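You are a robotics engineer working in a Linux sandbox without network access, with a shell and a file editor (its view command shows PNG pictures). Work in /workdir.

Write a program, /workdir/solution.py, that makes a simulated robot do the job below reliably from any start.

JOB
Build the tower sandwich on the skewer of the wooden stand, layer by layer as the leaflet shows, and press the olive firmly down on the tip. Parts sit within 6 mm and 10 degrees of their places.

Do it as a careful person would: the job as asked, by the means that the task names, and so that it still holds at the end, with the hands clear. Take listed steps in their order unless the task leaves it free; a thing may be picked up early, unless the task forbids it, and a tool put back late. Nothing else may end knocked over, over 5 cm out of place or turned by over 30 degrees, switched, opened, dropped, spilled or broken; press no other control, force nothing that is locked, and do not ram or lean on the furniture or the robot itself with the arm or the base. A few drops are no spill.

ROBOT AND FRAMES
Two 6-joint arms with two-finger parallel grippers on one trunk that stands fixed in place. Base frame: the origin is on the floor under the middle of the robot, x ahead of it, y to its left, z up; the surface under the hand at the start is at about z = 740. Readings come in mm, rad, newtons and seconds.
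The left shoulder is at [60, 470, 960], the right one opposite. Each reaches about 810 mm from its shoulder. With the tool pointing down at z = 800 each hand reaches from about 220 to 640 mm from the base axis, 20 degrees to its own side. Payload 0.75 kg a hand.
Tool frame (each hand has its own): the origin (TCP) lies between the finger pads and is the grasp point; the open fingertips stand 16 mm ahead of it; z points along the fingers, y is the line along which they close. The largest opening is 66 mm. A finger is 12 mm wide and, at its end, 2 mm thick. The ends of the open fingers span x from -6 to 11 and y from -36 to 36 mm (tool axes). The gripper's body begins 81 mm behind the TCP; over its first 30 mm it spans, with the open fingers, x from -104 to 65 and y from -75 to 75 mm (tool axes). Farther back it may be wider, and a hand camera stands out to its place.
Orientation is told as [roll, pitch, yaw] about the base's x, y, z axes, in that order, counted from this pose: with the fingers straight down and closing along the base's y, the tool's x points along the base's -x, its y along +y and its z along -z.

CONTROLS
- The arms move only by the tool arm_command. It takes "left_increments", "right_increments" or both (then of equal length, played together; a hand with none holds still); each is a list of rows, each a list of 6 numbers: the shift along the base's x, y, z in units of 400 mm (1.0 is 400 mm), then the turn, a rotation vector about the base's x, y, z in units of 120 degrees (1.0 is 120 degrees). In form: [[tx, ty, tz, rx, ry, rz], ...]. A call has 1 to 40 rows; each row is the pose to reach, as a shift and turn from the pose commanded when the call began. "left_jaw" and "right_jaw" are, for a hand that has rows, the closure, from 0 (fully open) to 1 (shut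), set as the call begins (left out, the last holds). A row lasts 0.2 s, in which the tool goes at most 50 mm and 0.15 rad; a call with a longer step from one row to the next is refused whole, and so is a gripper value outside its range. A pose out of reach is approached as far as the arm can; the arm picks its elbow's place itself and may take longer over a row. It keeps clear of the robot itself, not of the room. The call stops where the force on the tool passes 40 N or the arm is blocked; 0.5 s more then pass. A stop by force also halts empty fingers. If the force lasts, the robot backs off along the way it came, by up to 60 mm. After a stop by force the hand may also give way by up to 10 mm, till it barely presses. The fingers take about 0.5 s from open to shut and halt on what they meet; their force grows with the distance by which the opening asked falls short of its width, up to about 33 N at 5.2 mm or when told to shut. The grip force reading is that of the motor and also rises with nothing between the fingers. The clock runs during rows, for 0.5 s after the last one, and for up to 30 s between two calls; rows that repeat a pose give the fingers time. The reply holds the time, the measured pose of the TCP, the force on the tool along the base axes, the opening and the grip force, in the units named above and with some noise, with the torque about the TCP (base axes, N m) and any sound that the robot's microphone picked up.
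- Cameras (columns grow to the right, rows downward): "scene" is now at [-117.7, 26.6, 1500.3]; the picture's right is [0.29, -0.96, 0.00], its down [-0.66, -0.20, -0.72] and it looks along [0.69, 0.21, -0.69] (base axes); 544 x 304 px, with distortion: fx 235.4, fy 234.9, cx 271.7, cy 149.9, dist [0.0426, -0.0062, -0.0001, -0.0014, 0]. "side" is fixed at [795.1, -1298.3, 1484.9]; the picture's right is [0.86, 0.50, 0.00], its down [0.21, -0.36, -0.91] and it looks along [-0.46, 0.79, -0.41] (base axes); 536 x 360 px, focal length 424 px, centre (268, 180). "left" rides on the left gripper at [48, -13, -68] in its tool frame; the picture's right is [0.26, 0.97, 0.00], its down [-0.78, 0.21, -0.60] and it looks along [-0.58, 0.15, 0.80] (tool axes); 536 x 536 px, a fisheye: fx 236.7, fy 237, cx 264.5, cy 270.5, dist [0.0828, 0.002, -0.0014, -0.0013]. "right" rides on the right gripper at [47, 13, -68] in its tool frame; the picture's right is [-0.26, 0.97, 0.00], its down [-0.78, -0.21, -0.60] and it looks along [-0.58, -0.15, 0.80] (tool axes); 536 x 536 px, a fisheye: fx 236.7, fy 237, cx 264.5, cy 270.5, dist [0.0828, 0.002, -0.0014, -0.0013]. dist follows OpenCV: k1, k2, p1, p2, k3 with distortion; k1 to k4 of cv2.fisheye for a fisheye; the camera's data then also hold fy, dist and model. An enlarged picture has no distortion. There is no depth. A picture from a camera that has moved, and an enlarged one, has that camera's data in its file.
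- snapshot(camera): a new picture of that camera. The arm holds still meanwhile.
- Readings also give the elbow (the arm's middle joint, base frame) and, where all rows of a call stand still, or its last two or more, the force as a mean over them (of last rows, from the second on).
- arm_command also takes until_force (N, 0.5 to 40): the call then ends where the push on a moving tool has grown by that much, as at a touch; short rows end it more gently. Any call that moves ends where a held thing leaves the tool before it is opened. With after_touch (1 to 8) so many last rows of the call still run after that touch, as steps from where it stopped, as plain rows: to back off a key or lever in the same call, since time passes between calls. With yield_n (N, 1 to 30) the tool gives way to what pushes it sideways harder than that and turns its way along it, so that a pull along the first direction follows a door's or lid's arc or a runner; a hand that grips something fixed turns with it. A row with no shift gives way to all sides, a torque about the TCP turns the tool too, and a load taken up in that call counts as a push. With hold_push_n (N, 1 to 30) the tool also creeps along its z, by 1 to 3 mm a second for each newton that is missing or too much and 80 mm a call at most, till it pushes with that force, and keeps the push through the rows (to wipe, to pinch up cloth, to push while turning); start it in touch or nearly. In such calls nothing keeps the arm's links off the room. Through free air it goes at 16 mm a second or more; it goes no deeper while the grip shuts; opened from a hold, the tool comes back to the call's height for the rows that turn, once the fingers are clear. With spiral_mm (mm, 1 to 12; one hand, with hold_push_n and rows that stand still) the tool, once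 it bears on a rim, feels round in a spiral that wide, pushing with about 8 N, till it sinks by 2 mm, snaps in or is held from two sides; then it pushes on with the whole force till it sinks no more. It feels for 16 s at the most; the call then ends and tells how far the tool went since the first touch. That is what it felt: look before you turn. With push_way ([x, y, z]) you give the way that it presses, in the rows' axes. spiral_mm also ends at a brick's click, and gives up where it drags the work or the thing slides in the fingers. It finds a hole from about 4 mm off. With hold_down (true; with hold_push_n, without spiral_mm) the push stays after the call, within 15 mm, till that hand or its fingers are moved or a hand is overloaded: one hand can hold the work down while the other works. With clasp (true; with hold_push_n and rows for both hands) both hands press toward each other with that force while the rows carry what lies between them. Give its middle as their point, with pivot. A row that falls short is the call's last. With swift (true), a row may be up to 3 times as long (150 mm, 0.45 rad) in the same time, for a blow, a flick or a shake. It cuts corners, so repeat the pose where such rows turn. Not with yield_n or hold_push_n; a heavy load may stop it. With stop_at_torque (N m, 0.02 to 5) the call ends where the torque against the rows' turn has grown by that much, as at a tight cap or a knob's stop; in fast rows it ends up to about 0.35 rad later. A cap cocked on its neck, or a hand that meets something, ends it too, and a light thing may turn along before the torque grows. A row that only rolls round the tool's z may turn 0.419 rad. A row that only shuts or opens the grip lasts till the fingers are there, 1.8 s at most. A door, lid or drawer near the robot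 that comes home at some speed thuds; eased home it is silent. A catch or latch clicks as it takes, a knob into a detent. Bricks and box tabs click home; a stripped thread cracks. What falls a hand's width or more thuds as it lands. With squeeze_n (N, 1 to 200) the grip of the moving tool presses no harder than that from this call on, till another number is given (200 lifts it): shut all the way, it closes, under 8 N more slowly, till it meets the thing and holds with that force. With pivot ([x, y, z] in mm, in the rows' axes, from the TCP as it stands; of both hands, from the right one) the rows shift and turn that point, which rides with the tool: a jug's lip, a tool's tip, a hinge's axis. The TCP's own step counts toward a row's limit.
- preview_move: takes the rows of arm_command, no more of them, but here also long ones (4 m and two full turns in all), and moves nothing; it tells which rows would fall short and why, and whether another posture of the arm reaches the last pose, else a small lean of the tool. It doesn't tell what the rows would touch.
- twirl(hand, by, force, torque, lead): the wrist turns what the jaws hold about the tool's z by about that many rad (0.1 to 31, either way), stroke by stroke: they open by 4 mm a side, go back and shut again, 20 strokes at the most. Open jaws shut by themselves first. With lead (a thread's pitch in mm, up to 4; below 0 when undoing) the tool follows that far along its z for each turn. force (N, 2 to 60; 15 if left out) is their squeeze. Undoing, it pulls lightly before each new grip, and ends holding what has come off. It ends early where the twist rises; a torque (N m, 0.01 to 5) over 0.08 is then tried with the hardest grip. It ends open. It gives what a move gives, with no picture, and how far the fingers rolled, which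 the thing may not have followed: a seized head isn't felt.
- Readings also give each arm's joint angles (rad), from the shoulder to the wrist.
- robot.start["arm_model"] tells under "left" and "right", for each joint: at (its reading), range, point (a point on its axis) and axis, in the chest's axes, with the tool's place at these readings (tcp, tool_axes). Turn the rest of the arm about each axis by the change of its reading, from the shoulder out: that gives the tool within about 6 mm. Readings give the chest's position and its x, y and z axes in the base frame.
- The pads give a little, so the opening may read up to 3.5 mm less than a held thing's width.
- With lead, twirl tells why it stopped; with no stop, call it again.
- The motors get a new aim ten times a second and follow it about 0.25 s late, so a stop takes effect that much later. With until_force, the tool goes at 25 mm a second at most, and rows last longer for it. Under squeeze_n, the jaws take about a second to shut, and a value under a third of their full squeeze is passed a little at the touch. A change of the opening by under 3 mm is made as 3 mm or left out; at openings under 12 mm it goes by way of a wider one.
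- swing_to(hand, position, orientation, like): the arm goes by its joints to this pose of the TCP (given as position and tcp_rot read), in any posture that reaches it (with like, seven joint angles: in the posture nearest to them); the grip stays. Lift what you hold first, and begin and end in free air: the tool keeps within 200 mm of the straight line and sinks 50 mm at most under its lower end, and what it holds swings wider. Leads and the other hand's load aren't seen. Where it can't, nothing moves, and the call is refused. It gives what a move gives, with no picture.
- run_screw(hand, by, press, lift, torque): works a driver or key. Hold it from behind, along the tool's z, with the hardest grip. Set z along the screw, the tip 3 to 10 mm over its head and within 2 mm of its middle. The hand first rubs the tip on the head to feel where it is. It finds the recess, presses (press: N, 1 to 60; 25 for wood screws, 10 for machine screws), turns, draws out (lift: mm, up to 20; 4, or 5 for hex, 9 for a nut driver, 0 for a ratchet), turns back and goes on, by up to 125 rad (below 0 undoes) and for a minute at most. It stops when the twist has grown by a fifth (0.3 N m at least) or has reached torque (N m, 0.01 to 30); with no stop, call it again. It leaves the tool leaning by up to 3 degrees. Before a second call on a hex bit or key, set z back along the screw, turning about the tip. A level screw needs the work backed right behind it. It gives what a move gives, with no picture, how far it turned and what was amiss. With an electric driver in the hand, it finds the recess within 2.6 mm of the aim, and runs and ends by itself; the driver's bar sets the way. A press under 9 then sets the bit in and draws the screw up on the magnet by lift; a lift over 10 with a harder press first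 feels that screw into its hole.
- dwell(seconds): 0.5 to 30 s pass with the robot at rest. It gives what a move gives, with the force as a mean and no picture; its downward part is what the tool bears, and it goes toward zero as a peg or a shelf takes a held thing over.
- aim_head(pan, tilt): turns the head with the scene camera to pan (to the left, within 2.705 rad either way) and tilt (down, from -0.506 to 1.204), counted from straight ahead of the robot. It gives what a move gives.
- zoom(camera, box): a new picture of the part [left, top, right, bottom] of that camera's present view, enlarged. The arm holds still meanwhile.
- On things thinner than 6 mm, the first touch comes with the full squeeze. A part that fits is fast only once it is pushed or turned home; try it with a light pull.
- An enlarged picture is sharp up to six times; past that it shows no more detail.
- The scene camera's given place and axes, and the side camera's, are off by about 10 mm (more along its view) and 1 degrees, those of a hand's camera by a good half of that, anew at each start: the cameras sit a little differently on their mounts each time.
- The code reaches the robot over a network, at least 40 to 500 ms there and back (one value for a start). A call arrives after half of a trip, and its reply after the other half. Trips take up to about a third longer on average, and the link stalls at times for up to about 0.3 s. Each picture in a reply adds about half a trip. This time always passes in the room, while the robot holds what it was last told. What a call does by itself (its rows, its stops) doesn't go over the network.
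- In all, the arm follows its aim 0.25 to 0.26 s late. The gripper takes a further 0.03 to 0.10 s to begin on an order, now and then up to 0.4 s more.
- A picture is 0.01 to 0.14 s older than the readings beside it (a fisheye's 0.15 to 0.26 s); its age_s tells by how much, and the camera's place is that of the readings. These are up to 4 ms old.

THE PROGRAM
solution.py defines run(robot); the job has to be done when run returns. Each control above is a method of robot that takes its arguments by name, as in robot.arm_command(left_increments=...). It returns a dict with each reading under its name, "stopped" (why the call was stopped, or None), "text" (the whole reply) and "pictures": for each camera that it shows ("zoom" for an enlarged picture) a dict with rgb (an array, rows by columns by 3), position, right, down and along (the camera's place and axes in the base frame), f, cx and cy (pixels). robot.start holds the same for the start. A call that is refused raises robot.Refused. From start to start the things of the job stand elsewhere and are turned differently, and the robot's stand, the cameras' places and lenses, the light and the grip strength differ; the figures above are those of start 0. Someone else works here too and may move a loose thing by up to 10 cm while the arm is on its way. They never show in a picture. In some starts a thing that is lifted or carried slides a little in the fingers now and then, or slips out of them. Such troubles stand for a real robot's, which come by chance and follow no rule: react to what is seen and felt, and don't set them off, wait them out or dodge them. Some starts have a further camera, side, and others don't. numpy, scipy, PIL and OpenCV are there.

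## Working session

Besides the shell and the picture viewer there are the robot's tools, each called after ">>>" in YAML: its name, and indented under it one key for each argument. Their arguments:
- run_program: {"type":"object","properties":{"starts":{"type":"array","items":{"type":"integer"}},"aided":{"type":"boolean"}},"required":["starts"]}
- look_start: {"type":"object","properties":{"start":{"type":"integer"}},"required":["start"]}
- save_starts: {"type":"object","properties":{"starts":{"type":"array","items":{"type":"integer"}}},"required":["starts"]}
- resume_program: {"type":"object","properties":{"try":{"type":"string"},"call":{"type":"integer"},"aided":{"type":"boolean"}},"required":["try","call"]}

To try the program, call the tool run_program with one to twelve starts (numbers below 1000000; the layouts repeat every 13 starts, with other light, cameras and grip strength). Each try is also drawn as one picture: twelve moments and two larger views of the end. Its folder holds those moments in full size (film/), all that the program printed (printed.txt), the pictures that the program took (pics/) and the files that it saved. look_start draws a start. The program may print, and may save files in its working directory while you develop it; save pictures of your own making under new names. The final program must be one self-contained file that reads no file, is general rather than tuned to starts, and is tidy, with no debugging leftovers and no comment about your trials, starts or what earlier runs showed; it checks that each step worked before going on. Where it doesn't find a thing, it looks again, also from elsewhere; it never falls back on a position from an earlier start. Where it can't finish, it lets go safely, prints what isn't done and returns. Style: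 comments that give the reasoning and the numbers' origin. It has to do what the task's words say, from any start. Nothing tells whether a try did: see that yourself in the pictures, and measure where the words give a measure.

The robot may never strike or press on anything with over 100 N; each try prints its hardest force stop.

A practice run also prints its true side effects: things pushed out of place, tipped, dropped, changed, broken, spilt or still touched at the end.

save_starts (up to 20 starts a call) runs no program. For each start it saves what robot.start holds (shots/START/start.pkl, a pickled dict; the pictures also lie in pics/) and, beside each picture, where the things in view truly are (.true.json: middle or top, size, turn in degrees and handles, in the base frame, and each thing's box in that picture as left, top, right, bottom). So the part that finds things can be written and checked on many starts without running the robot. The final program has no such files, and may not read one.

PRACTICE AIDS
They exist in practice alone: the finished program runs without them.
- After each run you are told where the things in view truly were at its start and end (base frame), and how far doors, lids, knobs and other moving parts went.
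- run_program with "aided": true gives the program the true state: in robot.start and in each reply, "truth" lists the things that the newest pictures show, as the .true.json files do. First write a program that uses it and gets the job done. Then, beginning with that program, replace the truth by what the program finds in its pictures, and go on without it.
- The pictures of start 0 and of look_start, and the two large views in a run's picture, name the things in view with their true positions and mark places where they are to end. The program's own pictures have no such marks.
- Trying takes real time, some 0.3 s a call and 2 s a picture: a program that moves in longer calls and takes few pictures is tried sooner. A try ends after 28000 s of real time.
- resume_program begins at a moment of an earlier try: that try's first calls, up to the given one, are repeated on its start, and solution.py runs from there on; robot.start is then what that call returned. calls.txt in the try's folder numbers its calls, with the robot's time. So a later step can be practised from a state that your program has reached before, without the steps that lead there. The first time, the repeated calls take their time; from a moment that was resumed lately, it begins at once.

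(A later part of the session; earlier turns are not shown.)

>>> run_program:
  starts: [507,508,509,510,511,512,513]

```text
start 507: the program ran to its end; ended at 1504 s after 938 calls; force stops 0; side effects: none; picture: runs/039_start507/film.png
truly, at the start (base frame, mm): wooden skewer stand middle [515.0, 106.0, 874.0], turned 87.0 degrees; large toast square middle [628.0, 313.0, 758.0], turned -92.0 degrees; chicken patty middle [645.0, 197.0, 758.0], turned 87.0 degrees; cheddar square middle [351.0, -79.0, 756.0], turned 150.0 degrees; tomato round middle [644.0, -289.0, 756.0], turned -111.0 degrees; large toast square middle [674.0, 440.0, 757.0], turned -151.0 degrees; omelette square middle [502.0, 242.0, 757.0], turned 10.0 degrees; sausage round middle [457.0, -296.0, 757.0], turned 160.0 degrees; tomato round middle [683.0, -191.0, 752.0], turned 71.0 degrees; medium toast square middle [367.0, 288.0, 758.0], turned 124.0 degrees; cheddar square middle [629.0, -116.0, 756.0], turned -83.0 degrees; sausage round middle [514.0, -190.0, 757.0], turned -2.0 degrees; cucumber round middle [392.0, -231.0, 756.0], turned 80.0 degrees; medium toast square middle [522.0, 479.0, 758.0], turned -121.0 degrees; cucumber round middle [390.0, -165.0, 756.0], turned 51.0 degrees; small toast square middle [364.0, 208.0, 758.0], turned 119.0 degrees
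truly, at the end (base frame, mm): wooden skewer stand middle [515.0, 106.0, 874.0], turned 87.0 degrees; large toast square middle [514.0, 106.0, 821.0], turned -4.0 degrees; chicken patty middle [514.0, 106.0, 791.0], turned 138.0 degrees; cheddar square middle [514.0, 107.0, 802.0], turned -94.0 degrees; tomato round middle [516.0, 107.0, 811.0], turned -80.0 degrees; large toast square middle [514.0, 106.0, 778.0], turned 87.0 degrees; omelette square middle [516.0, 106.0, 833.0], turned 86.0 degrees; sausage round middle [515.0, 107.0, 883.0], turned 34.0 degrees; tomato round middle [515.0, 106.0, 853.0], turned 67.0 degrees; medium toast square middle [514.0, 108.0, 863.0], turned 177.0 degrees; cheddar square middle [514.0, 107.0, 874.0], turned -93.0 degrees; sausage round middle [514.0, 106.0, 843.0], turned 32.0 degrees; cucumber round middle [515.0, 106.0, 914.0], turned 88.0 degrees; medium toast square middle [514.0, 106.0, 904.0], turned 87.0 degrees; cucumber round middle [513.0, 107.0, 893.0], turned 114.0 degrees; small toast square middle [514.0, 107.0, 953.0], turned 177.0 degrees
All layers are on the skewer, and the olive has snapped home.
real 1275 s {'arm_command': 915, 'aim_head': 1, 'dwell': 0, 'snapshot': 74, 'zoom': 168} cpu 103 MB 422

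start 508: the program ran to its end; ended at 1256 s after 783 calls; force stops 0; side effects: none; picture: runs/039_start508/film.png
truly, at the start (base frame, mm): wooden skewer stand middle [384.0, 118.0, 874.0], turned -81.0 degrees; large toast square middle [672.0, 383.0, 746.0], turned 153.0 degrees; chicken patty middle [573.0, 295.0, 758.0], turned 19.0 degrees; cheddar square middle [377.0, -94.0, 756.0], turned 174.0 degrees; tomato round middle [588.0, -286.0, 756.0], turned 63.0 degrees; large toast square middle [582.0, 508.0, 758.0], turned -30.0 degrees; omelette square middle [465.0, 245.0, 757.0], turned -91.0 degrees; sausage round middle [497.0, -244.0, 757.0], turned 85.0 degrees; tomato round middle [541.0, -163.0, 756.0], turned -103.0 degrees; medium toast square middle [449.0, 336.0, 758.0], turned -108.0 degrees; cheddar square middle [575.0, 133.0, 756.0], turned -136.0 degrees; sausage round middle [429.0, -257.0, 757.0], turned 173.0 degrees; cucumber round middle [335.0, -239.0, 756.0], turned -141.0 degrees; medium toast square middle [445.0, 519.0, 758.0], turned 51.0 degrees; cucumber round middle [335.0, -166.0, 756.0], turned 122.0 degrees; small toast square middle [296.0, 421.0, 757.0], turned -126.0 degrees
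truly, at the end (base frame, mm): wooden skewer stand middle [384.0, 118.0, 874.0], turned -81.0 degrees; large toast square middle [384.0, 118.0, 821.0], turned -171.0 degrees; chicken patty middle [383.0, 119.0, 791.0], turned 103.0 degrees; cheddar square middle [383.0, 117.0, 874.0], turned 98.0 degrees; tomato round middle [383.0, 117.0, 811.0], turned 173.0 degrees; large toast square middle [383.0, 118.0, 778.0], turned -80.0 degrees; omelette square middle [383.0, 117.0, 833.0], turned -81.0 degrees; sausage round middle [383.0, 116.0, 843.0], turned 51.0 degrees; tomato round middle [384.0, 117.0, 853.0], turned -151.0 degrees; medium toast square middle [383.0, 119.0, 863.0], turned -81.0 degrees; cheddar square middle [384.0, 119.0, 802.0], turned -82.0 degrees; sausage round middle [383.0, 119.0, 883.0], turned 128.0 degrees; cucumber round middle [385.0, 118.0, 893.0], turned 107.0 degrees; medium toast square middle [384.0, 117.0, 904.0], turned 98.0 degrees; cucumber round middle [384.0, 118.0, 914.0], turned 32.0 degrees; small toast square middle [384.0, 118.0, 953.0], turned 8.0 degrees
All layers are on the skewer, and the olive has snapped home.
real 1070 s {'arm_command': 756, 'aim_head': 0, 'dwell': 1, 'snapshot': 70, 'zoom': 153} cpu 84 MB 394

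start 509: the program ran to its end; ended at 1312 s after 769 calls; force stops 0; side effects: none; picture: runs/039_start509/film.png
truly, at the start (base frame, mm): wooden skewer stand middle [450.0, 90.0, 874.0], turned -90.0 degrees; large toast square middle [705.0, 395.0, 746.0], turned 20.0 degrees; chicken patty middle [573.0, 150.0, 758.0], turned -103.0 degrees; cheddar square middle [294.0, -53.0, 754.0], turned 129.0 degrees; tomato round middle [535.0, -241.0, 756.0], turned 157.0 degrees; large toast square middle [610.0, 513.0, 758.0], turned 53.0 degrees; omelette square middle [449.0, 230.0, 757.0], turned -114.0 degrees; sausage round middle [611.0, -315.0, 757.0], turned 6.0 degrees; tomato round middle [560.0, -160.0, 756.0], turned -91.0 degrees; medium toast square middle [305.0, 372.0, 758.0], turned -100.0 degrees; cheddar square middle [710.0, -192.0, 744.0], turned 87.0 degrees; sausage round middle [364.0, -219.0, 757.0], turned -100.0 degrees; cucumber round middle [419.0, -307.0, 756.0], turned -5.0 degrees; medium toast square middle [475.0, 419.0, 758.0], turned -43.0 degrees; cucumber round middle [375.0, -160.0, 756.0], turned -86.0 degrees; small toast square middle [314.0, 16.0, 758.0], turned -128.0 degrees
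truly, at the end (base frame, mm): wooden skewer stand middle [487.0, 30.0, 874.0], turned -90.0 degrees; large toast square middle [486.0, 30.0, 821.0], turned 3.0 degrees; chicken patty middle [488.0, 30.0, 791.0], turned -127.0 degrees; cheddar square middle [487.0, 30.0, 802.0], turned -177.0 degrees; tomato round middle [487.0, 32.0, 853.0], turned -96.0 degrees; large toast square middle [487.0, 30.0, 778.0], turned 2.0 degrees; omelette square middle [485.0, 30.0, 833.0], turned -87.0 degrees; sausage round middle [487.0, 30.0, 883.0], turned 103.0 degrees; tomato round middle [487.0, 30.0, 811.0], turned -105.0 degrees; medium toast square middle [487.0, 30.0, 904.0], turned -87.0 degrees; cheddar square middle [486.0, 31.0, 874.0], turned -178.0 degrees; sausage round middle [486.0, 31.0, 843.0], turned -112.0 degrees; cucumber round middle [486.0, 29.0, 893.0], turned 111.0 degrees; medium toast square middle [486.0, 30.0, 863.0], turned -178.0 degrees; cucumber round middle [487.0, 31.0, 914.0], turned 1.0 degrees; small toast square middle [487.0, 31.0, 925.0], turned -87.0 degrees
All layers are on the skewer, and the olive has snapped home.
real 1164 s {'arm_command': 806, 'aim_head': 1, 'dwell': 1, 'snapshot': 82, 'zoom': 180} cpu 85 MB 401

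start 510: the program ran to its end; ended at 1459 s after 827 calls; force stops 0; side effects: none; picture: runs/039_start510/film.png
truly, at the start (base frame, mm): wooden skewer stand middle [450.0, 90.0, 874.0], turned -90.0 degrees; large toast square middle [577.0, 337.0, 758.0], turned 77.0 degrees; chicken patty middle [538.0, 217.0, 758.0], turned 110.0 degrees; cheddar square middle [417.0, -122.0, 756.0], turned 20.0 degrees; tomato round middle [627.0, -171.0, 754.0], turned 88.0 degrees; large toast square middle [507.0, 513.0, 758.0], turned -66.0 degrees; omelette square middle [392.0, 294.0, 757.0], turned 59.0 degrees; sausage round middle [454.0, -263.0, 757.0], turned -123.0 degrees; tomato round middle [554.0, -218.0, 756.0], turned 115.0 degrees; medium toast square middle [306.0, 376.0, 758.0], turned -171.0 degrees; cheddar square middle [542.0, -80.0, 756.0], turned 158.0 degrees; sausage round middle [322.0, -225.0, 757.0], turned 102.0 degrees; cucumber round middle [374.0, -305.0, 756.0], turned 81.0 degrees; medium toast square middle [475.0, 351.0, 758.0], turned -28.0 degrees; cucumber round middle [387.0, -240.0, 756.0], turned -82.0 degrees; small toast square middle [336.0, 115.0, 758.0], turned 12.0 degrees
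truly, at the end (base frame, mm): wooden skewer stand middle [450.0, 90.0, 874.0], turned -90.0 degrees; large toast square middle [450.0, 90.0, 821.0], turned 0.0 degrees; chicken patty middle [450.0, 91.0, 791.0], turned -174.0 degrees; cheddar square middle [449.0, 91.0, 874.0], turned -90.0 degrees; tomato round middle [450.0, 91.0, 853.0], turned 159.0 degrees; large toast square middle [449.0, 91.0, 778.0], turned 0.0 degrees; omelette square middle [450.0, 91.0, 833.0], turned 180.0 degrees; sausage round middle [450.0, 90.0, 883.0], turned 152.0 degrees; tomato round middle [449.0, 90.0, 811.0], turned 63.0 degrees; medium toast square middle [451.0, 90.0, 863.0], turned 90.0 degrees; cheddar square middle [450.0, 91.0, 802.0], turned 89.0 degrees; sausage round middle [451.0, 90.0, 843.0], turned -164.0 degrees; cucumber round middle [450.0, 89.0, 893.0], turned 28.0 degrees; medium toast square middle [450.0, 91.0, 904.0], turned 89.0 degrees; cucumber round middle [449.0, 90.0, 914.0], turned -9.0 degrees; small toast square middle [450.0, 90.0, 953.0], turned 90.0 degrees
All layers are on the skewer, and the olive has snapped home.
real 1196 s {'arm_command': 847, 'aim_head': 1, 'dwell': 1, 'snapshot': 78, 'zoom': 175} cpu 90 MB 401

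start 511: the program ran to its end; ended at 1354 s after 799 calls; force stops 0; side effects: none; picture: runs/039_start511/film.png
truly, at the start (base frame, mm): wooden skewer stand middle [438.0, 41.0, 874.0], turned -91.0 degrees; large toast square middle [677.0, 368.0, 746.0], turned -16.0 degrees; chicken patty middle [568.0, 125.0, 758.0], turned -171.0 degrees; cheddar square middle [291.0, -118.0, 756.0], turned -23.0 degrees; tomato round middle [608.0, -321.0, 754.0], turned 58.0 degrees; large toast square middle [546.0, 339.0, 758.0], turned -113.0 degrees; omelette square middle [468.0, 204.0, 757.0], turned 125.0 degrees; sausage round middle [474.0, -231.0, 757.0], turned -141.0 degrees; tomato round middle [543.0, -211.0, 756.0], turned -92.0 degrees; medium toast square middle [358.0, 284.0, 758.0], turned 104.0 degrees; cheddar square middle [508.0, -113.0, 756.0], turned 87.0 degrees; sausage round middle [430.0, -363.0, 757.0], turned 164.0 degrees; cucumber round middle [357.0, -358.0, 756.0], turned -108.0 degrees; medium toast square middle [345.0, 414.0, 758.0], turned -12.0 degrees; cucumber round middle [383.0, -280.0, 756.0], turned -64.0 degrees; small toast square middle [297.0, 94.0, 758.0], turned -158.0 degrees
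truly, at the end (base frame, mm): wooden skewer stand middle [438.0, 41.0, 874.0], turned -91.0 degrees; large toast square middle [439.0, 41.0, 821.0], turned -2.0 degrees; chicken patty middle [438.0, 41.0, 791.0], turned -107.0 degrees; cheddar square middle [437.0, 42.0, 802.0], turned -92.0 degrees; tomato round middle [439.0, 40.0, 811.0], turned 85.0 degrees; large toast square middle [437.0, 41.0, 778.0], turned 89.0 degrees; omelette square middle [436.0, 41.0, 833.0], turned -92.0 degrees; sausage round middle [437.0, 43.0, 843.0], turned -63.0 degrees; tomato round middle [437.0, 42.0, 853.0], turned -37.0 degrees; medium toast square middle [437.0, 43.0, 863.0], turned -92.0 degrees; cheddar square middle [437.0, 41.0, 874.0], turned 178.0 degrees; sausage round middle [439.0, 40.0, 883.0], turned 68.0 degrees; cucumber round middle [438.0, 40.0, 893.0], turned 68.0 degrees; medium toast square middle [438.0, 41.0, 904.0], turned -91.0 degrees; cucumber round middle [439.0, 42.0, 914.0], turned -27.0 degrees; small toast square middle [438.0, 40.0, 953.0], turned -2.0 degrees
Layer 3: the right arm stopped in row 5 (right hand): the held thing left the tool; the commanded pose is now the measured one.
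All layers are on the skewer, and the olive has snapped home.
real 1163 s {'arm_command': 824, 'aim_head': 1, 'dwell': 1, 'snapshot': 74, 'zoom': 168} cpu 86 MB 394

start 512: the program ran to its end; ended at 1337 s after 832 calls; force stops 0; side effects: none; picture: runs/039_start512/film.png
truly, at the start (base frame, mm): wooden skewer stand middle [434.0, 127.0, 874.0], turned 76.0 degrees; large toast square middle [699.0, 515.0, 746.0], turned -79.0 degrees; chicken patty middle [703.0, 405.0, 746.0], turned -83.0 degrees; cheddar square middle [420.0, -51.0, 756.0], turned 157.0 degrees; tomato round middle [601.0, -111.0, 756.0], turned -89.0 degrees; large toast square middle [484.0, 569.0, 758.0], turned -150.0 degrees; omelette square middle [479.0, 292.0, 757.0], turned 7.0 degrees; sausage round middle [457.0, -254.0, 757.0], turned -147.0 degrees; tomato round middle [497.0, -120.0, 756.0], turned 133.0 degrees; medium toast square middle [388.0, 390.0, 758.0], turned -142.0 degrees; cheddar square middle [698.0, -204.0, 744.0], turned 18.0 degrees; sausage round middle [389.0, -258.0, 757.0], turned 11.0 degrees; cucumber round middle [318.0, -230.0, 756.0], turned 106.0 degrees; medium toast square middle [428.0, 470.0, 758.0], turned -106.0 degrees; cucumber round middle [315.0, -138.0, 756.0], turned 156.0 degrees; small toast square middle [314.0, 410.0, 758.0], turned -53.0 degrees
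truly, at the end (base frame, mm): wooden skewer stand middle [434.0, 127.0, 874.0], turned 76.0 degrees; large toast square middle [433.0, 128.0, 821.0], turned 166.0 degrees; chicken patty middle [432.0, 127.0, 791.0], turned -43.0 degrees; cheddar square middle [432.0, 127.0, 802.0], turned 75.0 degrees; tomato round middle [433.0, 128.0, 853.0], turned -61.0 degrees; large toast square middle [432.0, 128.0, 778.0], turned 166.0 degrees; omelette square middle [433.0, 129.0, 833.0], turned -104.0 degrees; sausage round middle [435.0, 127.0, 883.0], turned 167.0 degrees; tomato round middle [434.0, 127.0, 811.0], turned -174.0 degrees; medium toast square middle [434.0, 128.0, 904.0], turned -104.0 degrees; cheddar square middle [433.0, 128.0, 874.0], turned -104.0 degrees; sausage round middle [435.0, 127.0, 843.0], turned 120.0 degrees; cucumber round middle [434.0, 126.0, 914.0], turned 40.0 degrees; medium toast square middle [434.0, 128.0, 863.0], turned -104.0 degrees; cucumber round middle [432.0, 128.0, 893.0], turned -130.0 degrees; small toast square middle [433.0, 128.0, 925.0], turned 76.0 degrees
All layers are on the skewer, and the olive has snapped home.
real 1182 s {'arm_command': 833, 'aim_head': 1, 'dwell': 1, 'snapshot': 73, 'zoom': 156} cpu 106 MB 391

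start 513: the program ran to its end; ended at 1279 s after 788 calls; force stops 0; side effects: none; picture: runs/039_start513/film.png
truly, at the start (base frame, mm): wooden skewer stand middle [450.0, -2.0, 874.0], turned -115.0 degrees; large toast square middle [600.0, 293.0, 758.0], turned -89.0 degrees; chicken patty middle [608.0, 86.0, 758.0], turned -121.0 degrees; cheddar square middle [438.0, -141.0, 756.0], turned -174.0 degrees; tomato round middle [372.0, -368.0, 756.0], turned 56.0 degrees; large toast square middle [625.0, 472.0, 758.0], turned -50.0 degrees; omelette square middle [506.0, 197.0, 757.0], turned -90.0 degrees; sausage round middle [511.0, -356.0, 757.0], turned -128.0 degrees; tomato round middle [628.0, -223.0, 756.0], turned 165.0 degrees; medium toast square middle [505.0, 292.0, 758.0], turned -89.0 degrees; cheddar square middle [748.0, -283.0, 744.0], turned 32.0 degrees; sausage round middle [465.0, -275.0, 757.0], turned 64.0 degrees; cucumber round middle [655.0, -339.0, 756.0], turned 10.0 degrees; medium toast square middle [426.0, 390.0, 758.0], turned -109.0 degrees; cucumber round middle [381.0, -265.0, 756.0], turned 86.0 degrees; small toast square middle [405.0, 236.0, 758.0], turned 133.0 degrees
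truly, at the end (base frame, mm): wooden skewer stand middle [450.0, -2.0, 874.0], turned -115.0 degrees; large toast square middle [449.0, -1.0, 821.0], turned -25.0 degrees; chicken patty middle [449.0, -4.0, 791.0], turned 156.0 degrees; cheddar square middle [449.0, -3.0, 802.0], turned -115.0 degrees; tomato round middle [450.0, 0.0, 811.0], turned -13.0 degrees; large toast square middle [449.0, -1.0, 778.0], turned -116.0 degrees; omelette square middle [449.0, -2.0, 833.0], turned -25.0 degrees; sausage round middle [450.0, -3.0, 883.0], turned -106.0 degrees; tomato round middle [450.0, -3.0, 853.0], turned 174.0 degrees; medium toast square middle [450.0, -2.0, 904.0], turned -25.0 degrees; cheddar square middle [451.0, -3.0, 874.0], turned 66.0 degrees; sausage round middle [450.0, -3.0, 843.0], turned 140.0 degrees; cucumber round middle [450.0, -2.0, 893.0], turned 59.0 degrees; medium toast square middle [448.0, -1.0, 863.0], turned -25.0 degrees; cucumber round middle [449.0, -3.0, 914.0], turned -88.0 degrees; small toast square middle [451.0, -1.0, 925.0], turned -115.0 degrees
All layers are on the skewer, and the olive has snapped home.
real 1076 s {'arm_command': 754, 'aim_head': 1, 'dwell': 1, 'snapshot': 71, 'zoom': 159} cpu 84 MB 401
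```

>>> run_program:
  starts: [514,515,516,517,518,519,520]

```text
start 514: the program ran to its end; ended at 1436 s after 807 calls; force stops 0; side effects: none; picture: runs/040_start514/film.png
truly, at the start (base frame, mm): wooden skewer stand middle [450.0, 90.0, 874.0], turned -90.0 degrees; large toast square middle [560.0, 340.0, 758.0], turned -90.0 degrees; chicken patty middle [586.0, 137.0, 758.0], turned -80.0 degrees; cheddar square middle [309.0, 65.0, 756.0], turned -17.0 degrees; tomato round middle [627.0, -315.0, 754.0], turned 72.0 degrees; large toast square middle [549.0, 493.0, 758.0], turned -87.0 degrees; omelette square middle [400.0, 233.0, 757.0], turned -42.0 degrees; sausage round middle [370.0, -195.0, 757.0], turned 26.0 degrees; tomato round middle [556.0, -184.0, 756.0], turned -137.0 degrees; medium toast square middle [301.0, 431.0, 758.0], turned 35.0 degrees; cheddar square middle [644.0, -204.0, 751.0], turned -75.0 degrees; sausage round middle [557.0, -315.0, 757.0], turned -13.0 degrees; cucumber round middle [436.0, -163.0, 756.0], turned -68.0 degrees; medium toast square middle [460.0, 399.0, 758.0], turned -54.0 degrees; cucumber round middle [331.0, -310.0, 756.0], turned -65.0 degrees; small toast square middle [301.0, 348.0, 758.0], turned -4.0 degrees
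truly, at the end (base frame, mm): wooden skewer stand middle [449.0, 90.0, 874.0], turned -90.0 degrees; large toast square middle [449.0, 89.0, 821.0], turned -1.0 degrees; chicken patty middle [448.0, 90.0, 791.0], turned -18.0 degrees; cheddar square middle [448.0, 90.0, 802.0], turned 2.0 degrees; tomato round middle [450.0, 90.0, 811.0], turned 156.0 degrees; large toast square middle [448.0, 91.0, 778.0], turned 0.0 degrees; omelette square middle [448.0, 90.0, 833.0], turned 1.0 degrees; sausage round middle [449.0, 89.0, 843.0], turned 133.0 degrees; tomato round middle [448.0, 89.0, 853.0], turned -42.0 degrees; medium toast square middle [449.0, 90.0, 863.0], turned -179.0 degrees; cheddar square middle [449.0, 89.0, 874.0], turned -90.0 degrees; sausage round middle [448.0, 90.0, 883.0], turned -21.0 degrees; cucumber round middle [448.0, 90.0, 914.0], turned -34.0 degrees; medium toast square middle [448.0, 91.0, 904.0], turned -90.0 degrees; cucumber round middle [448.0, 90.0, 893.0], turned 177.0 degrees; small toast square middle [448.0, 91.0, 953.0], turned -179.0 degrees
Layer 10: the cheddar sits awry in the fingers.
All layers are on the skewer, and the olive has snapped home.
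real 1194 s {'arm_command': 819, 'aim_head': 1, 'dwell': 0, 'snapshot': 76, 'zoom': 186} cpu 94 MB 398

start 515: the program ran to its end; ended at 1363 s after 771 calls; force stops 0; side effects: none; picture: runs/040_start515/film.png
truly, at the start (base frame, mm): wooden skewer stand middle [442.0, 95.0, 874.0], turned 166.0 degrees; large toast square middle [601.0, 332.0, 758.0], turned -90.0 degrees; chicken patty middle [620.0, 197.0, 758.0], turned -179.0 degrees; cheddar square middle [465.0, -167.0, 756.0], turned 30.0 degrees; tomato round middle [651.0, -316.0, 756.0], turned 68.0 degrees; large toast square middle [531.0, 503.0, 758.0], turned -43.0 degrees; omelette square middle [506.0, 238.0, 757.0], turned -91.0 degrees; sausage round middle [505.0, -296.0, 757.0], turned 1.0 degrees; tomato round middle [636.0, -170.0, 756.0], turned -11.0 degrees; medium toast square middle [345.0, 360.0, 758.0], turned 78.0 degrees; cheddar square middle [606.0, 84.0, 756.0], turned 64.0 degrees; sausage round middle [562.0, -189.0, 757.0], turned -75.0 degrees; cucumber round middle [431.0, -257.0, 756.0], turned 0.0 degrees; medium toast square middle [432.0, 519.0, 758.0], turned -93.0 degrees; cucumber round middle [380.0, -318.0, 756.0], turned -138.0 degrees; small toast square middle [345.0, 479.0, 758.0], turned -87.0 degrees
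truly, at the end (base frame, mm): wooden skewer stand middle [442.0, 95.0, 874.0], turned 166.0 degrees; large toast square middle [440.0, 95.0, 821.0], turned -14.0 degrees; chicken patty middle [440.0, 96.0, 791.0], turned -124.0 degrees; cheddar square middle [441.0, 97.0, 802.0], turned 165.0 degrees; tomato round middle [440.0, 94.0, 811.0], turned 53.0 degrees; large toast square middle [441.0, 96.0, 778.0], turned -104.0 degrees; omelette square middle [441.0, 96.0, 833.0], turned -103.0 degrees; sausage round middle [440.0, 95.0, 843.0], turned -28.0 degrees; tomato round middle [442.0, 95.0, 853.0], turned 58.0 degrees; medium toast square middle [440.0, 97.0, 863.0], turned -103.0 degrees; cheddar square middle [442.0, 96.0, 874.0], turned -14.0 degrees; sausage round middle [440.0, 95.0, 883.0], turned -11.0 degrees; cucumber round middle [440.0, 96.0, 914.0], turned 71.0 degrees; medium toast square middle [441.0, 95.0, 904.0], turned -103.0 degrees; cucumber round middle [441.0, 95.0, 893.0], turned -129.0 degrees; small toast square middle [441.0, 96.0, 925.0], turned -102.0 degrees
All layers are on the skewer, and the olive has snapped home.
real 1106 s {'arm_command': 749, 'aim_head': 0, 'dwell': 0, 'snapshot': 73, 'zoom': 179} cpu 90 MB 390

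start 516: the program ran to its end; ended at 2027 s after 960 calls; force stops 0; side effects: none; picture: runs/040_start516/film.png
truly, at the start (base frame, mm): wooden skewer stand middle [500.0, 140.0, 874.0], turned -90.0 degrees; large toast square middle [642.0, 382.0, 758.0], turned 165.0 degrees; chicken patty middle [610.0, 295.0, 758.0], turned -84.0 degrees; cheddar square middle [469.0, -292.0, 756.0], turned 165.0 degrees; tomato round middle [626.0, -144.0, 756.0], turned 5.0 degrees; large toast square middle [633.0, 516.0, 758.0], turned -121.0 degrees; omelette square middle [515.0, 295.0, 757.0], turned -91.0 degrees; sausage round middle [682.0, -266.0, 752.0], turned 20.0 degrees; tomato round middle [598.0, -269.0, 756.0], turned 79.0 degrees; medium toast square middle [473.0, 386.0, 758.0], turned -117.0 degrees; cheddar square middle [623.0, 130.0, 756.0], turned -63.0 degrees; sausage round middle [515.0, -110.0, 757.0], turned -86.0 degrees; cucumber round middle [509.0, -194.0, 756.0], turned 128.0 degrees; medium toast square middle [523.0, 536.0, 758.0], turned 60.0 degrees; cucumber round middle [418.0, -138.0, 756.0], turned -82.0 degrees; small toast square middle [403.0, 280.0, 758.0], turned -84.0 degrees
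truly, at the end (base frame, mm): wooden skewer stand middle [500.0, 140.0, 874.0], turned -90.0 degrees; large toast square middle [500.0, 140.0, 821.0], turned 90.0 degrees; chicken patty middle [499.0, 141.0, 791.0], turned -95.0 degrees; cheddar square middle [499.0, 141.0, 874.0], turned -91.0 degrees; tomato round middle [498.0, 141.0, 853.0], turned 76.0 degrees; large toast square middle [499.0, 139.0, 778.0], turned -180.0 degrees; omelette square middle [498.0, 141.0, 833.0], turned 0.0 degrees; sausage round middle [499.0, 141.0, 883.0], turned 113.0 degrees; tomato round middle [500.0, 141.0, 811.0], turned -163.0 degrees; medium toast square middle [498.0, 140.0, 904.0], turned 0.0 degrees; cheddar square middle [500.0, 140.0, 802.0], turned 0.0 degrees; sausage round middle [499.0, 141.0, 843.0], turned 10.0 degrees; cucumber round middle [499.0, 140.0, 914.0], turned -125.0 degrees; medium toast square middle [499.0, 141.0, 863.0], turned 89.0 degrees; cucumber round middle [500.0, 140.0, 893.0], turned -31.0 degrees; small toast square middle [499.0, 140.0, 925.0], turned 90.0 degrees
Layer 8: the right arm stopped in row 21 (right hand): the held thing left the tool; the commanded pose is now the measured one.
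All layers are on the skewer, and the olive has snapped home.
real 1505 s {'arm_command': 1048, 'aim_head': 1, 'dwell': 1, 'snapshot': 83, 'zoom': 244} cpu 111 MB 404

start 517: the program ran to its end; ended at 1558 s after 961 calls; force stops 0; side effects: none; picture: runs/040_start517/film.png
truly, at the start (base frame, mm): wooden skewer stand middle [450.0, 190.0, 874.0], turned -90.0 degrees; large toast square middle [581.0, 437.0, 758.0], turned -18.0 degrees; chicken patty middle [544.0, 316.0, 758.0], turned 111.0 degrees; cheddar square middle [440.0, -224.0, 756.0], turned -8.0 degrees; tomato round middle [630.0, -88.0, 753.0], turned -75.0 degrees; large toast square middle [536.0, 575.0, 758.0], turned 160.0 degrees; omelette square middle [423.0, 328.0, 757.0], turned 85.0 degrees; sausage round middle [635.0, -171.0, 752.0], turned -97.0 degrees; tomato round middle [537.0, -111.0, 756.0], turned -111.0 degrees; medium toast square middle [301.0, 583.0, 758.0], turned -31.0 degrees; cheddar square middle [586.0, 16.0, 756.0], turned -169.0 degrees; sausage round middle [465.0, -60.0, 757.0], turned -86.0 degrees; cucumber round middle [321.0, -201.0, 756.0], turned 136.0 degrees; medium toast square middle [448.0, 574.0, 758.0], turned -10.0 degrees; cucumber round middle [438.0, -116.0, 756.0], turned -3.0 degrees; small toast square middle [294.0, 499.0, 756.0], turned -48.0 degrees
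truly, at the end (base frame, mm): wooden skewer stand middle [450.0, 191.0, 874.0], turned -90.0 degrees; large toast square middle [450.0, 191.0, 821.0], turned -180.0 degrees; chicken patty middle [450.0, 192.0, 791.0], turned 159.0 degrees; cheddar square middle [450.0, 191.0, 802.0], turned -88.0 degrees; tomato round middle [449.0, 191.0, 853.0], turned -109.0 degrees; large toast square middle [449.0, 192.0, 778.0], turned 180.0 degrees; omelette square middle [451.0, 191.0, 833.0], turned 90.0 degrees; sausage round middle [450.0, 190.0, 883.0], turned -105.0 degrees; tomato round middle [451.0, 191.0, 811.0], turned -106.0 degrees; medium toast square middle [450.0, 191.0, 863.0], turned 89.0 degrees; cheddar square middle [449.0, 191.0, 874.0], turned 91.0 degrees; sausage round middle [450.0, 191.0, 843.0], turned -57.0 degrees; cucumber round middle [450.0, 191.0, 914.0], turned -167.0 degrees; medium toast square middle [449.0, 192.0, 904.0], turned 0.0 degrees; cucumber round middle [449.0, 191.0, 893.0], turned 61.0 degrees; small toast square middle [450.0, 191.0, 953.0], turned 0.0 degrees
Layer 8: the tomato can't be gripped as planned.
Layer 19: the olive hasn't snapped home.
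All layers are on the skewer, and the olive has snapped home.
real 1340 s {'arm_command': 942, 'aim_head': 0, 'dwell': 0, 'snapshot': 72, 'zoom': 176} cpu 130 MB 401

start 518: the program ran to its end; ended at 1280 s after 776 calls; force stops 0; side effects: none; picture: runs/040_start518/film.png
truly, at the start (base frame, mm): wooden skewer stand middle [404.0, 54.0, 874.0], turned 2.0 degrees; large toast square middle [560.0, 340.0, 758.0], turned -90.0 degrees; chicken patty middle [567.0, 202.0, 758.0], turned 5.0 degrees; cheddar square middle [292.0, -96.0, 753.0], turned -99.0 degrees; tomato round middle [599.0, -317.0, 756.0], turned 106.0 degrees; large toast square middle [582.0, 459.0, 758.0], turned 52.0 degrees; omelette square middle [465.0, 245.0, 757.0], turned -91.0 degrees; sausage round middle [488.0, -230.0, 757.0], turned 149.0 degrees; tomato round middle [408.0, -297.0, 756.0], turned 92.0 degrees; medium toast square middle [381.0, 317.0, 758.0], turned 42.0 degrees; cheddar square middle [666.0, -209.0, 744.0], turned -169.0 degrees; sausage round middle [558.0, -195.0, 757.0], turned -81.0 degrees; cucumber round middle [339.0, -240.0, 756.0], turned 53.0 degrees; medium toast square middle [353.0, 509.0, 758.0], turned 5.0 degrees; cucumber round middle [375.0, -160.0, 756.0], turned -86.0 degrees; small toast square middle [313.0, 189.0, 758.0], turned -62.0 degrees
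truly, at the end (base frame, mm): wooden skewer stand middle [404.0, 54.0, 874.0], turned 2.0 degrees; large toast square middle [403.0, 55.0, 821.0], turned -88.0 degrees; chicken patty middle [403.0, 55.0, 791.0], turned -5.0 degrees; cheddar square middle [404.0, 54.0, 802.0], turned 180.0 degrees; tomato round middle [403.0, 53.0, 853.0], turned 153.0 degrees; large toast square middle [403.0, 55.0, 778.0], turned 91.0 degrees; omelette square middle [404.0, 55.0, 833.0], turned -89.0 degrees; sausage round middle [404.0, 55.0, 843.0], turned -139.0 degrees; tomato round middle [404.0, 55.0, 811.0], turned -27.0 degrees; medium toast square middle [403.0, 55.0, 904.0], turned 1.0 degrees; cheddar square middle [404.0, 52.0, 874.0], turned -89.0 degrees; sausage round middle [403.0, 54.0, 883.0], turned -35.0 degrees; cucumber round middle [405.0, 54.0, 893.0], turned -86.0 degrees; medium toast square middle [404.0, 54.0, 863.0], turned 1.0 degrees; cucumber round middle [404.0, 54.0, 914.0], turned -63.0 degrees; small toast square middle [403.0, 54.0, 953.0], turned 92.0 degrees
All layers are on the skewer, and the olive has snapped home.
real 1076 s {'arm_command': 750, 'aim_head': 1, 'dwell': 0, 'snapshot': 67, 'zoom': 154} cpu 91 MB 404

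start 519: the program ran to its end; ended at 1436 s after 782 calls; force stops 0; side effects: none; picture: runs/040_start519/film.png
truly, at the start (base frame, mm): wooden skewer stand middle [470.0, 19.0, 874.0], turned 9.0 degrees; large toast square middle [758.0, 320.0, 746.0], turned 49.0 degrees; chicken patty middle [640.0, 191.0, 758.0], turned 99.0 degrees; cheddar square middle [477.0, -126.0, 756.0], turned 103.0 degrees; tomato round middle [540.0, -359.0, 756.0], turned -136.0 degrees; large toast square middle [657.0, 431.0, 758.0], turned -119.0 degrees; omelette square middle [529.0, 178.0, 757.0], turned -58.0 degrees; sausage round middle [463.0, -362.0, 757.0], turned -148.0 degrees; tomato round middle [610.0, -210.0, 756.0], turned -91.0 degrees; medium toast square middle [446.0, 278.0, 758.0], turned -97.0 degrees; cheddar square middle [645.0, 70.0, 756.0], turned -180.0 degrees; sausage round middle [680.0, -300.0, 753.0], turned -53.0 degrees; cucumber round middle [534.0, -230.0, 756.0], turned 123.0 degrees; medium toast square middle [513.0, 469.0, 758.0], turned 114.0 degrees; cucumber round middle [399.0, -222.0, 756.0], turned 70.0 degrees; small toast square middle [369.0, 332.0, 758.0], turned 129.0 degrees
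truly, at the end (base frame, mm): wooden skewer stand middle [470.0, 19.0, 874.0], turned 9.0 degrees; large toast square middle [469.0, 21.0, 821.0], turned 7.0 degrees; chicken patty middle [469.0, 20.0, 791.0], turned 60.0 degrees; cheddar square middle [471.0, 20.0, 802.0], turned 98.0 degrees; tomato round middle [469.0, 19.0, 853.0], turned -102.0 degrees; large toast square middle [469.0, 20.0, 778.0], turned 98.0 degrees; omelette square middle [468.0, 19.0, 833.0], turned -173.0 degrees; sausage round middle [468.0, 19.0, 843.0], turned -93.0 degrees; tomato round middle [470.0, 20.0, 811.0], turned -67.0 degrees; medium toast square middle [469.0, 19.0, 863.0], turned -83.0 degrees; cheddar square middle [469.0, 20.0, 874.0], turned 98.0 degrees; sausage round middle [469.0, 18.0, 883.0], turned -34.0 degrees; cucumber round middle [468.0, 18.0, 893.0], turned 42.0 degrees; medium toast square middle [469.0, 19.0, 904.0], turned 97.0 degrees; cucumber round middle [470.0, 18.0, 914.0], turned 23.0 degrees; small toast square middle [468.0, 19.0, 953.0], turned -81.0 degrees
Layer 7: the right arm stopped in row 6 (right hand): the held thing left the tool; the commanded pose is now the measured one.
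Layer 8: the right arm stopped in row 19 (right hand): the held thing left the tool; the commanded pose is now the measured one.
All layers are on the skewer, and the olive has snapped home.
real 1133 s {'arm_command': 763, 'aim_head': 1, 'dwell': 1, 'snapshot': 74, 'zoom': 189} cpu 93 MB 391

start 520: the program ran to its end; ended at 1697 s after 912 calls; force stops 0; side effects: none; picture: runs/040_start520/film.png
truly, at the start (base frame, mm): wooden skewer stand middle [515.0, 106.0, 874.0], turned 87.0 degrees; large toast square middle [628.0, 313.0, 758.0], turned -92.0 degrees; chicken patty middle [645.0, 197.0, 758.0], turned 87.0 degrees; cheddar square middle [351.0, -79.0, 756.0], turned 150.0 degrees; tomato round middle [644.0, -289.0, 756.0], turned -111.0 degrees; large toast square middle [674.0, 440.0, 757.0], turned -151.0 degrees; omelette square middle [502.0, 242.0, 757.0], turned 10.0 degrees; sausage round middle [457.0, -296.0, 757.0], turned 160.0 degrees; tomato round middle [683.0, -191.0, 752.0], turned 71.0 degrees; medium toast square middle [367.0, 288.0, 758.0], turned 124.0 degrees; cheddar square middle [629.0, -116.0, 756.0], turned -83.0 degrees; sausage round middle [514.0, -190.0, 757.0], turned -2.0 degrees; cucumber round middle [392.0, -231.0, 756.0], turned 80.0 degrees; medium toast square middle [522.0, 479.0, 758.0], turned -121.0 degrees; cucumber round middle [390.0, -165.0, 756.0], turned 51.0 degrees; small toast square middle [364.0, 208.0, 758.0], turned 119.0 degrees
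truly, at the end (base frame, mm): wooden skewer stand middle [515.0, 106.0, 874.0], turned 87.0 degrees; large toast square middle [515.0, 107.0, 821.0], turned -4.0 degrees; chicken patty middle [515.0, 107.0, 791.0], turned 134.0 degrees; cheddar square middle [515.0, 107.0, 802.0], turned -94.0 degrees; tomato round middle [514.0, 107.0, 811.0], turned -89.0 degrees; large toast square middle [514.0, 107.0, 778.0], turned 86.0 degrees; omelette square middle [515.0, 106.0, 833.0], turned 86.0 degrees; sausage round middle [514.0, 107.0, 843.0], turned -154.0 degrees; tomato round middle [515.0, 107.0, 853.0], turned 78.0 degrees; medium toast square middle [514.0, 107.0, 863.0], turned 176.0 degrees; cheddar square middle [515.0, 107.0, 874.0], turned -94.0 degrees; sausage round middle [516.0, 107.0, 883.0], turned 35.0 degrees; cucumber round middle [514.0, 106.0, 914.0], turned 96.0 degrees; medium toast square middle [514.0, 106.0, 904.0], turned 86.0 degrees; cucumber round middle [515.0, 108.0, 893.0], turned 123.0 degrees; small toast square middle [515.0, 106.0, 953.0], turned 177.0 degrees
All layers are on the skewer, and the olive has snapped home.
real 1287 s {'arm_command': 873, 'aim_head': 1, 'dwell': 1, 'snapshot': 78, 'zoom': 213} cpu 110 MB 425
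```

```bash
cd /workdir; python3 dev/stats.py 039 040 | cut -c1-250; grep -h SHOVE runs/039*/log.txt runs/040*/log.txt
```

```text
039_start507 agree [58, 37, 134, 106] loc off 3.80@143 misfit 0.91@729 grip 5.43@452 held 0.52@773 slid 1.43@831 tip 0.47@893 0.76@771 thru 1.86@808 down 1.65@253 2.48@782 grown 0.92 0.5 press 8 17 relays 7
039_start508 agree [82, 54, 168, 123] loc off 2.65@732 misfit 1.02@573 grip 3.77@703 held 0.56@677 slid 3.79@449 tip 0.48@644 1.08@518 thru 1.86@749 down 2.47@263 2.30@462 grown 0.90 1.4 press 7 16 relays 0
039_start509 agree [66, 55, 154, 137] loc off 3.11@722 misfit 0.75@570 grip 1.83@397 held 0.54@581 slid 2.86@670 tip 0.46@485 0.89@306 thru 1.40@217 down 1.62@252 2.41@617 grown 0.94 0.7 press 7 15 relays 1
039_start510 agree [68, 57, 154, 128] loc off 2.20@777 misfit 0.81@558 grip 1.68@441 held 0.56@415 slid 2.60@415 tip 0.49@754 1.02@413 thru 1.60@726 down 1.58@286 2.37@638 grown 0.91 0.5 press 6 13 relays 2
039_start511 agree [71, 44, 148, 108] loc off 7.33@651 misfit 0.82@517 grip 2.13@319 held 0.52@219 slid 3.29@288 tip 0.41@727 1.03@217 thru 1.63@632 down 1.60@502 1.97@439 grown 0.87 0.6 press 7 14 relays 0
        231   [arm_command stopped: stopped in row 5 (right hand): the held thing left the tool; the commanded pose is now the measured one]
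        234 <run_path>.Trouble: the right arm stopped in row 5 (right hand): the held thing left the tool; the commanded pose is now the measured one < advan
        324   [short: row 4 (row 4: the arm is stretched; short by 13.0 mm and 0.105 rad)]
039_start512 agree [65, 58, 143, 130] loc off 4.52@568 misfit 1.16@688 grip 1.66@424 held 0.56@697 slid 4.85@302 tip 0.46@792 1.13@215 thru 2.42@380 down 1.59@554 2.14@673 grown 0.90 0.5 press 7 18 relays 3
039_start513 agree [68, 65, 159, 139] loc off 3.67@737 misfit 0.71@580 grip 1.79@289 held 0.53@432 slid 3.60@191 tip 0.28@557 3.11@430 thru 1.83@436 down 2.16@632 2.48@165 grown 0.87 0.9 press 6 16 relays 0
        745   [short: row 1 (row 1: the arm is stretched; short by 3.0 mm and 0.122 rad)]
040_start514 agree [71, 41, 160, 99] loc off 2.90@759 misfit 1.10@505 grip 2.08@576 held 0.39@701 slid 8.71@701 tip 0.40@736 1.06@351 thru 1.84@291 down 1.63@360 2.39@230 grown 0.90 0.8 press 7 15 relays 0
        447 <run_path>.Trouble: the cheddar sits awry in the fingers < advance:2122 thread:2016 aim:1992
040_start515 agree [66, 56, 150, 133] loc off 2.13@722 misfit 1.10@474 grip 1.51@206 held 0.50@728 slid 7.88@445 tip 0.44@447 1.41@179 thru 1.56@548 down 1.78@257 2.32@674 grown 0.93 0.9 press 7 17 relays 0
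040_start516 agree [58, 53, 144, 113] loc off 3.12@886 misfit 0.85@726 grip 2.46@270 held 0.50@422 slid 1.97@329 tip 0.41@864 0.65@241 thru 2.06@868 down 1.68@570 2.14@217 grown 0.89 0.7 press 7 18 relays 8
        455   [arm_command stopped: stopped in row 21 (right hand): the held thing left the tool; the commanded pose is now the measured one]
        455 <run_path>.Trouble: the right arm stopped in row 21 (right hand): the held thing left the tool; the commanded pose is now the measured one < adva
040_start517 agree [69, 51, 145, 96] loc off 4.06@742 misfit 1.09@742 grip 2.54@395 held 0.55@725 slid 6.30@534 tip 0.44@809 1.41@329 thru 1.94@691 down 1.53@160 2.29@547 grown 0.89 0.5 press 19 13 relays 5
        426 <run_path>.Trouble: the tomato can't be gripped as planned < advance:2117 take:1898
        878 <run_path>.Trouble: the olive hasn't snapped home < advance:2108 press:2067
040_start518 agree [76, 63, 172, 139] loc off 2.61@729 misfit 0.83@214 grip 1.82@218 held 0.54@679 slid 1.86@415 tip 0.42@707 1.13@223 thru 1.97@648 down 1.70@165 2.04@298 grown 0.88 0.7 press 7 17 relays 0
040_start519 agree [73, 45, 159, 105] loc off 2.28@729 misfit 0.91@520 grip 1.83@491 held 0.50@358 slid 8.06@463 tip 0.34@218 0.81@405 thru 1.49@157 down 1.93@163 2.39@163 grown 0.88 2.7 press 11 14 relays 0
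        364   [arm_command stopped: stopped in row 6 (right hand): the held thing left the tool; the commanded pose is now the measured one]
        367 <run_path>.Trouble: the right arm stopped in row 6 (right hand): the held thing left the tool; the commanded pose is now the measured one < advan
        386   [arm_command stopped: stopped in row 19 (right hand): the held thing left the tool; the commanded pose is now the measured one]
        386   [heard: thud]
        386 <run_path>.Trouble: the right arm stopped in row 19 (right hand): the held thing left the tool; the commanded pose is now the measured one < adva
040_start520 agree [68, 41, 154, 106] loc off 2.32@141 misfit 0.81@625 grip 1.55@459 held 0.54@814 slid 1.86@754 tip 0.50@840 0.71@782 thru 1.32@173 down 1.61@676 1.98@761 grown 0.92 0.5 press 7 15 relays 7
```

```bash
cd /workdir && awk '$1>=825' runs/040_start517/log.txt | cut -c1-150; echo; awk '$1>=219 && $1<=245' runs/039_start511/log.txt | cut -c1-170; echo;  awk '$1>=355 && $1<=378' runs/040_start519/log.txt | cut -c1-170; echo; grep " tip " runs/039_start513/log.txt | cut -c1-80
```

```text
 830   grown? 1.00 0.1 [4.51 0.8  0.79]
 830 table 18 [455.27 193.54] 89.7 1 []
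 830 LAYER 19 olive at (560, 176, 765) tilt 0.00 left lean -0.7 cost 1.6 heading 70 
 832   locate [ 2.94  1.61 -0.01] [-0.  0.  1.] 0.61
 832     both [ 2.93  1.55 -0.04] [-0.  0.  1.] 0.53
 834   at grip [-0.12 -0.66  1.4   0.08 -0.54  0.07]
 837   held [0.4  0.15] 0.71 swing -0.0 0.00 width 17.6 6.1
 840   tip [ 0.2 -0.1] 0.52 heading -180 cost 0.0
 842   held [-0.05 -0.3 ] 0.66 swing -0.0 0.00 width 17.6 5.9
 846   through [ 0.99 -0.55  5.13]
 847   held [-0.5 -0.3] 0.69 swing -0.0 0.00 width 17.6 5.9
 848   down [0.91 0.4  1.08] [1.9, -1.8, 9.9] 17.6
 861   grown? 1.00 0.3 [66.73  0.63  0.49]
 861 table 19 [455.32 193.52] 89.7 0 []
 861 PRESS left 95 -0.09
 864   press [0.72 0.02 2.28] [3.5, 0.8, 3.1]
 865   press [ 0.05  0.29 -0.4 ] [2.4, 0.6, 5.6]
 866   press [ 0.11 -0.03 -0.89] [2.5, 1.6, 8.2]
 867   press [ 0.02 -0.43 -0.86] [-1.1, -0.7, 9.7]
 868   press [-0.3  -0.42 -1.16] [5.3, -0.7, 13.7]
 869   press [-0.87 -1.16 -1.57] [-1.2, 1.0, 13.6]
 870   press [-1.78 -2.41 -2.75] [-5.5, -0.3, 15.1]
 871   press [-2.79 -3.46 -3.45] [2.4, -3.1, 18.6]
 872   press [-3.2  -3.95 -3.73] [0.5, -3.1, 19.8]
 873   press [-3.31 -4.06 -3.64] [3.7, -4.5, 22.5]
 874   press [-3.38 -4.13 -3.61] [-3.9, -4.1, 23.1]
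 875   press [-3.34 -4.2  -3.6 ] [-7.4, -3.8, 25.3]
 876   press [-3.34 -4.2  -3.71] [-6.0, -3.9, 27.7]
 878 <run_path>.Trouble: the olive hasn't snapped home < advance:2108 press:2067
 886   grown? 0.98 0.4 [67.12  0.65  0.49]
 886 table 19 [455.44 193.87] 89.7 0 []
 886 TAKE OFF left -0.7 -180
 902   grown? 0.08 23.2 [36.03  0.27  0.58]
 902 table 18 [455.45 193.87] 89.7 0 []
 902   set down at [355.43 250.   765.5 ] 70
 915   grown? 0.00 22.7 [36.68  0.27  0.59]
 915   found olive at (355, 246, 765) tilt 0.00
 915 table 18 [455.45 193.87] 89.7 1 []
 915 LAYER 19 olive at (355, 246, 765) tilt 0.00 left lean -0.7 cost 0.0 heading -145 
 917   locate [ 1.14  0.75 -0.01] [-0.  0.  1.] 0.12
 917     both [ 1.13  0.73 -0.03] [-0.  0.  1.] 0.15
 919   at grip [ 0.67 -0.21  0.07 -0.22  0.16 -0.28]
 922   held [ 0.1 -0.3] 0.62 swing -0.0 0.00 width 18.6 3.8
 924   tip [ 0.2 -0.1] 0.48 heading -180 cost 0.0
 926   held [0.85 0.  ] 0.66 swing -0.0 0.00 width 18.6 2.9
 928   through [-0.14  0.06  0.34]
 929   held [-0.05  0.  ] 0.67 swing -0.0 0.00 width 18.6 3.3
 930   down [1.22 0.23 0.14] [1.6, -2.4, 7.4] 18.1
 943   grown? 1.00 0.3 [66.49  0.63  0.49]
 943 table 19 [455.46 193.86] 89.7 0 []
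 943 PRESS left 95 -0.09
 946   press [-0.61 -0.7   2.78] [-1.7, 0.2, 3.2]
 947   press [-0.53 -0.67 -0.63] [-4.2, 1.1, 4.7]
 948   press [-0.33 -0.67 -0.73] [-5.2, 1.7, 6.9]
 949   press [-0.34 -0.66 -1.02] [3.4, -0.5, 11.0]
 950   press [ 0.1  -1.03 -1.38] [1.4, 0.6, 11.9]
 951   [heard: snap]
 951   press [-0.39 -1.18 -1.97] [-4.9, 1.5, 13.4]
 961   grown? 1.00 0.3 [66.93  0.63  0.5 ]
 961 table 19 [455.48 193.86] 89.7 0 []

 219   held [1.2  1.45] 0.52 swing 0.0 0.00 width 37.5 3.8
 223   held [ 0.3  -0.05] 0.53 swing 0.0 0.00 width 37.5 3.2
 226   through [ 0.19 -0.53 -0.23]
 227   held [-0.45 -0.05] 0.56 swing 0.0 0.00 width 37.5 3.4
 231   [arm_command stopped: stopped in row 5 (right hand): the held thing left the tool; the commanded pose is now the measured one]
 234 <run_path>.Trouble: the right arm stopped in row 5 (right hand): the held thing left the tool; the commanded pose is now the measured one < advance:2122 thread:2031 
 242   grown? 1.00 0.2 [34.66  0.72  1.03]
 242 table 3 [438.88  49.01] 89.2 16 []
 242 LAYER 4 tomato at (616, -312, 753) tilt 0.38 right lean -0.75 cost 0.2 heading 173 
 245   locate [-0.59  0.69  0.33] [0.39 0.   0.92] 0.84
 245     both [-0.59  0.66  0.2 ] [0.38 0.01 0.92] 0.55

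 356   tip [-0.4 -0.4] 0.46 heading -152 cost 0.0
 358   held [0.15 0.1 ] 0.50 swing -0.0 0.00 width 40.2 3.5
 361   through [-0.18 -1.39  5.51]
 362   held [ 0.   -0.05] 0.51 swing -0.0 0.00 width 40.2 2.7
 364   [arm_command stopped: stopped in row 6 (right hand): the held thing left the tool; the commanded pose is now the measured one]
 367 <run_path>.Trouble: the right arm stopped in row 6 (right hand): the held thing left the tool; the commanded pose is now the measured one < advance:2122 thread:2030 
 376   grown? 1.00 0.2 [9.17 0.38 0.93]
 376 table 7 [466.73  20.25] 8.7 12 []
 376 LAYER 8 tomato at (539, -357, 756) tilt 0.00 right lean -0.75 cost 0.2 heading 151 
 378   locate [-0.72 -0.72  0.01] [ 0. -0.  1.] 0.38
 378     both [-0.67 -0.66  0.01] [ 0. -0.  1.] 0.26

 152   tip [-0.7  -0.25] 0.43 heading 156 cost 0.3
 189   tip [-0.4  0.8] 0.41 heading 84 cost 0.0
 229   tip [ 0.65 -1.3 ] 0.63 heading -114 cost 0.9
 263   tip [ 0.65 -0.7 ] 0.69 heading -84 cost 0.0
 295   tip [-0.7 -0.1] 0.43 heading 156 cost 0.3
 330   tip [-1.15 -0.85] 0.37 heading 156 cost 0.2
 362   tip [-0.1  -0.85] 0.57 heading -172 cost 0.0
 396   tip [-0.4  -0.85] 0.58 heading -172 cost 0.0
 430   tip [-3.1  0.2] 0.29 heading 156 cost 0.2
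 463   tip [ 0.65 -1.45] 0.53 heading -114 cost 0.3
 494   tip [-0.25 -0.85] 0.46 heading -172 cost 0.0
 526   tip [ 0.2 -1. ] 0.48 heading -148 cost 0.2
 557   tip [-2.35 -1.  ] 0.28 heading 156 cost 0.2
 589   tip [-0.85 -0.4 ] 0.48 heading -172 cost 0.0
 622   tip [-0.7  -0.25] 0.43 heading 156 cost 0.2
 654   tip [-0.4   0.35] 0.64 heading 84 cost 0.0
 685   tip [-0.4 -0.1] 0.37 heading 156 cost 0.2
 716   tip [-0.1  0.5] 0.47 heading 84 cost 0.0
 748   tip [-0.1 -1. ] 0.50 heading -172 cost 0.0
```

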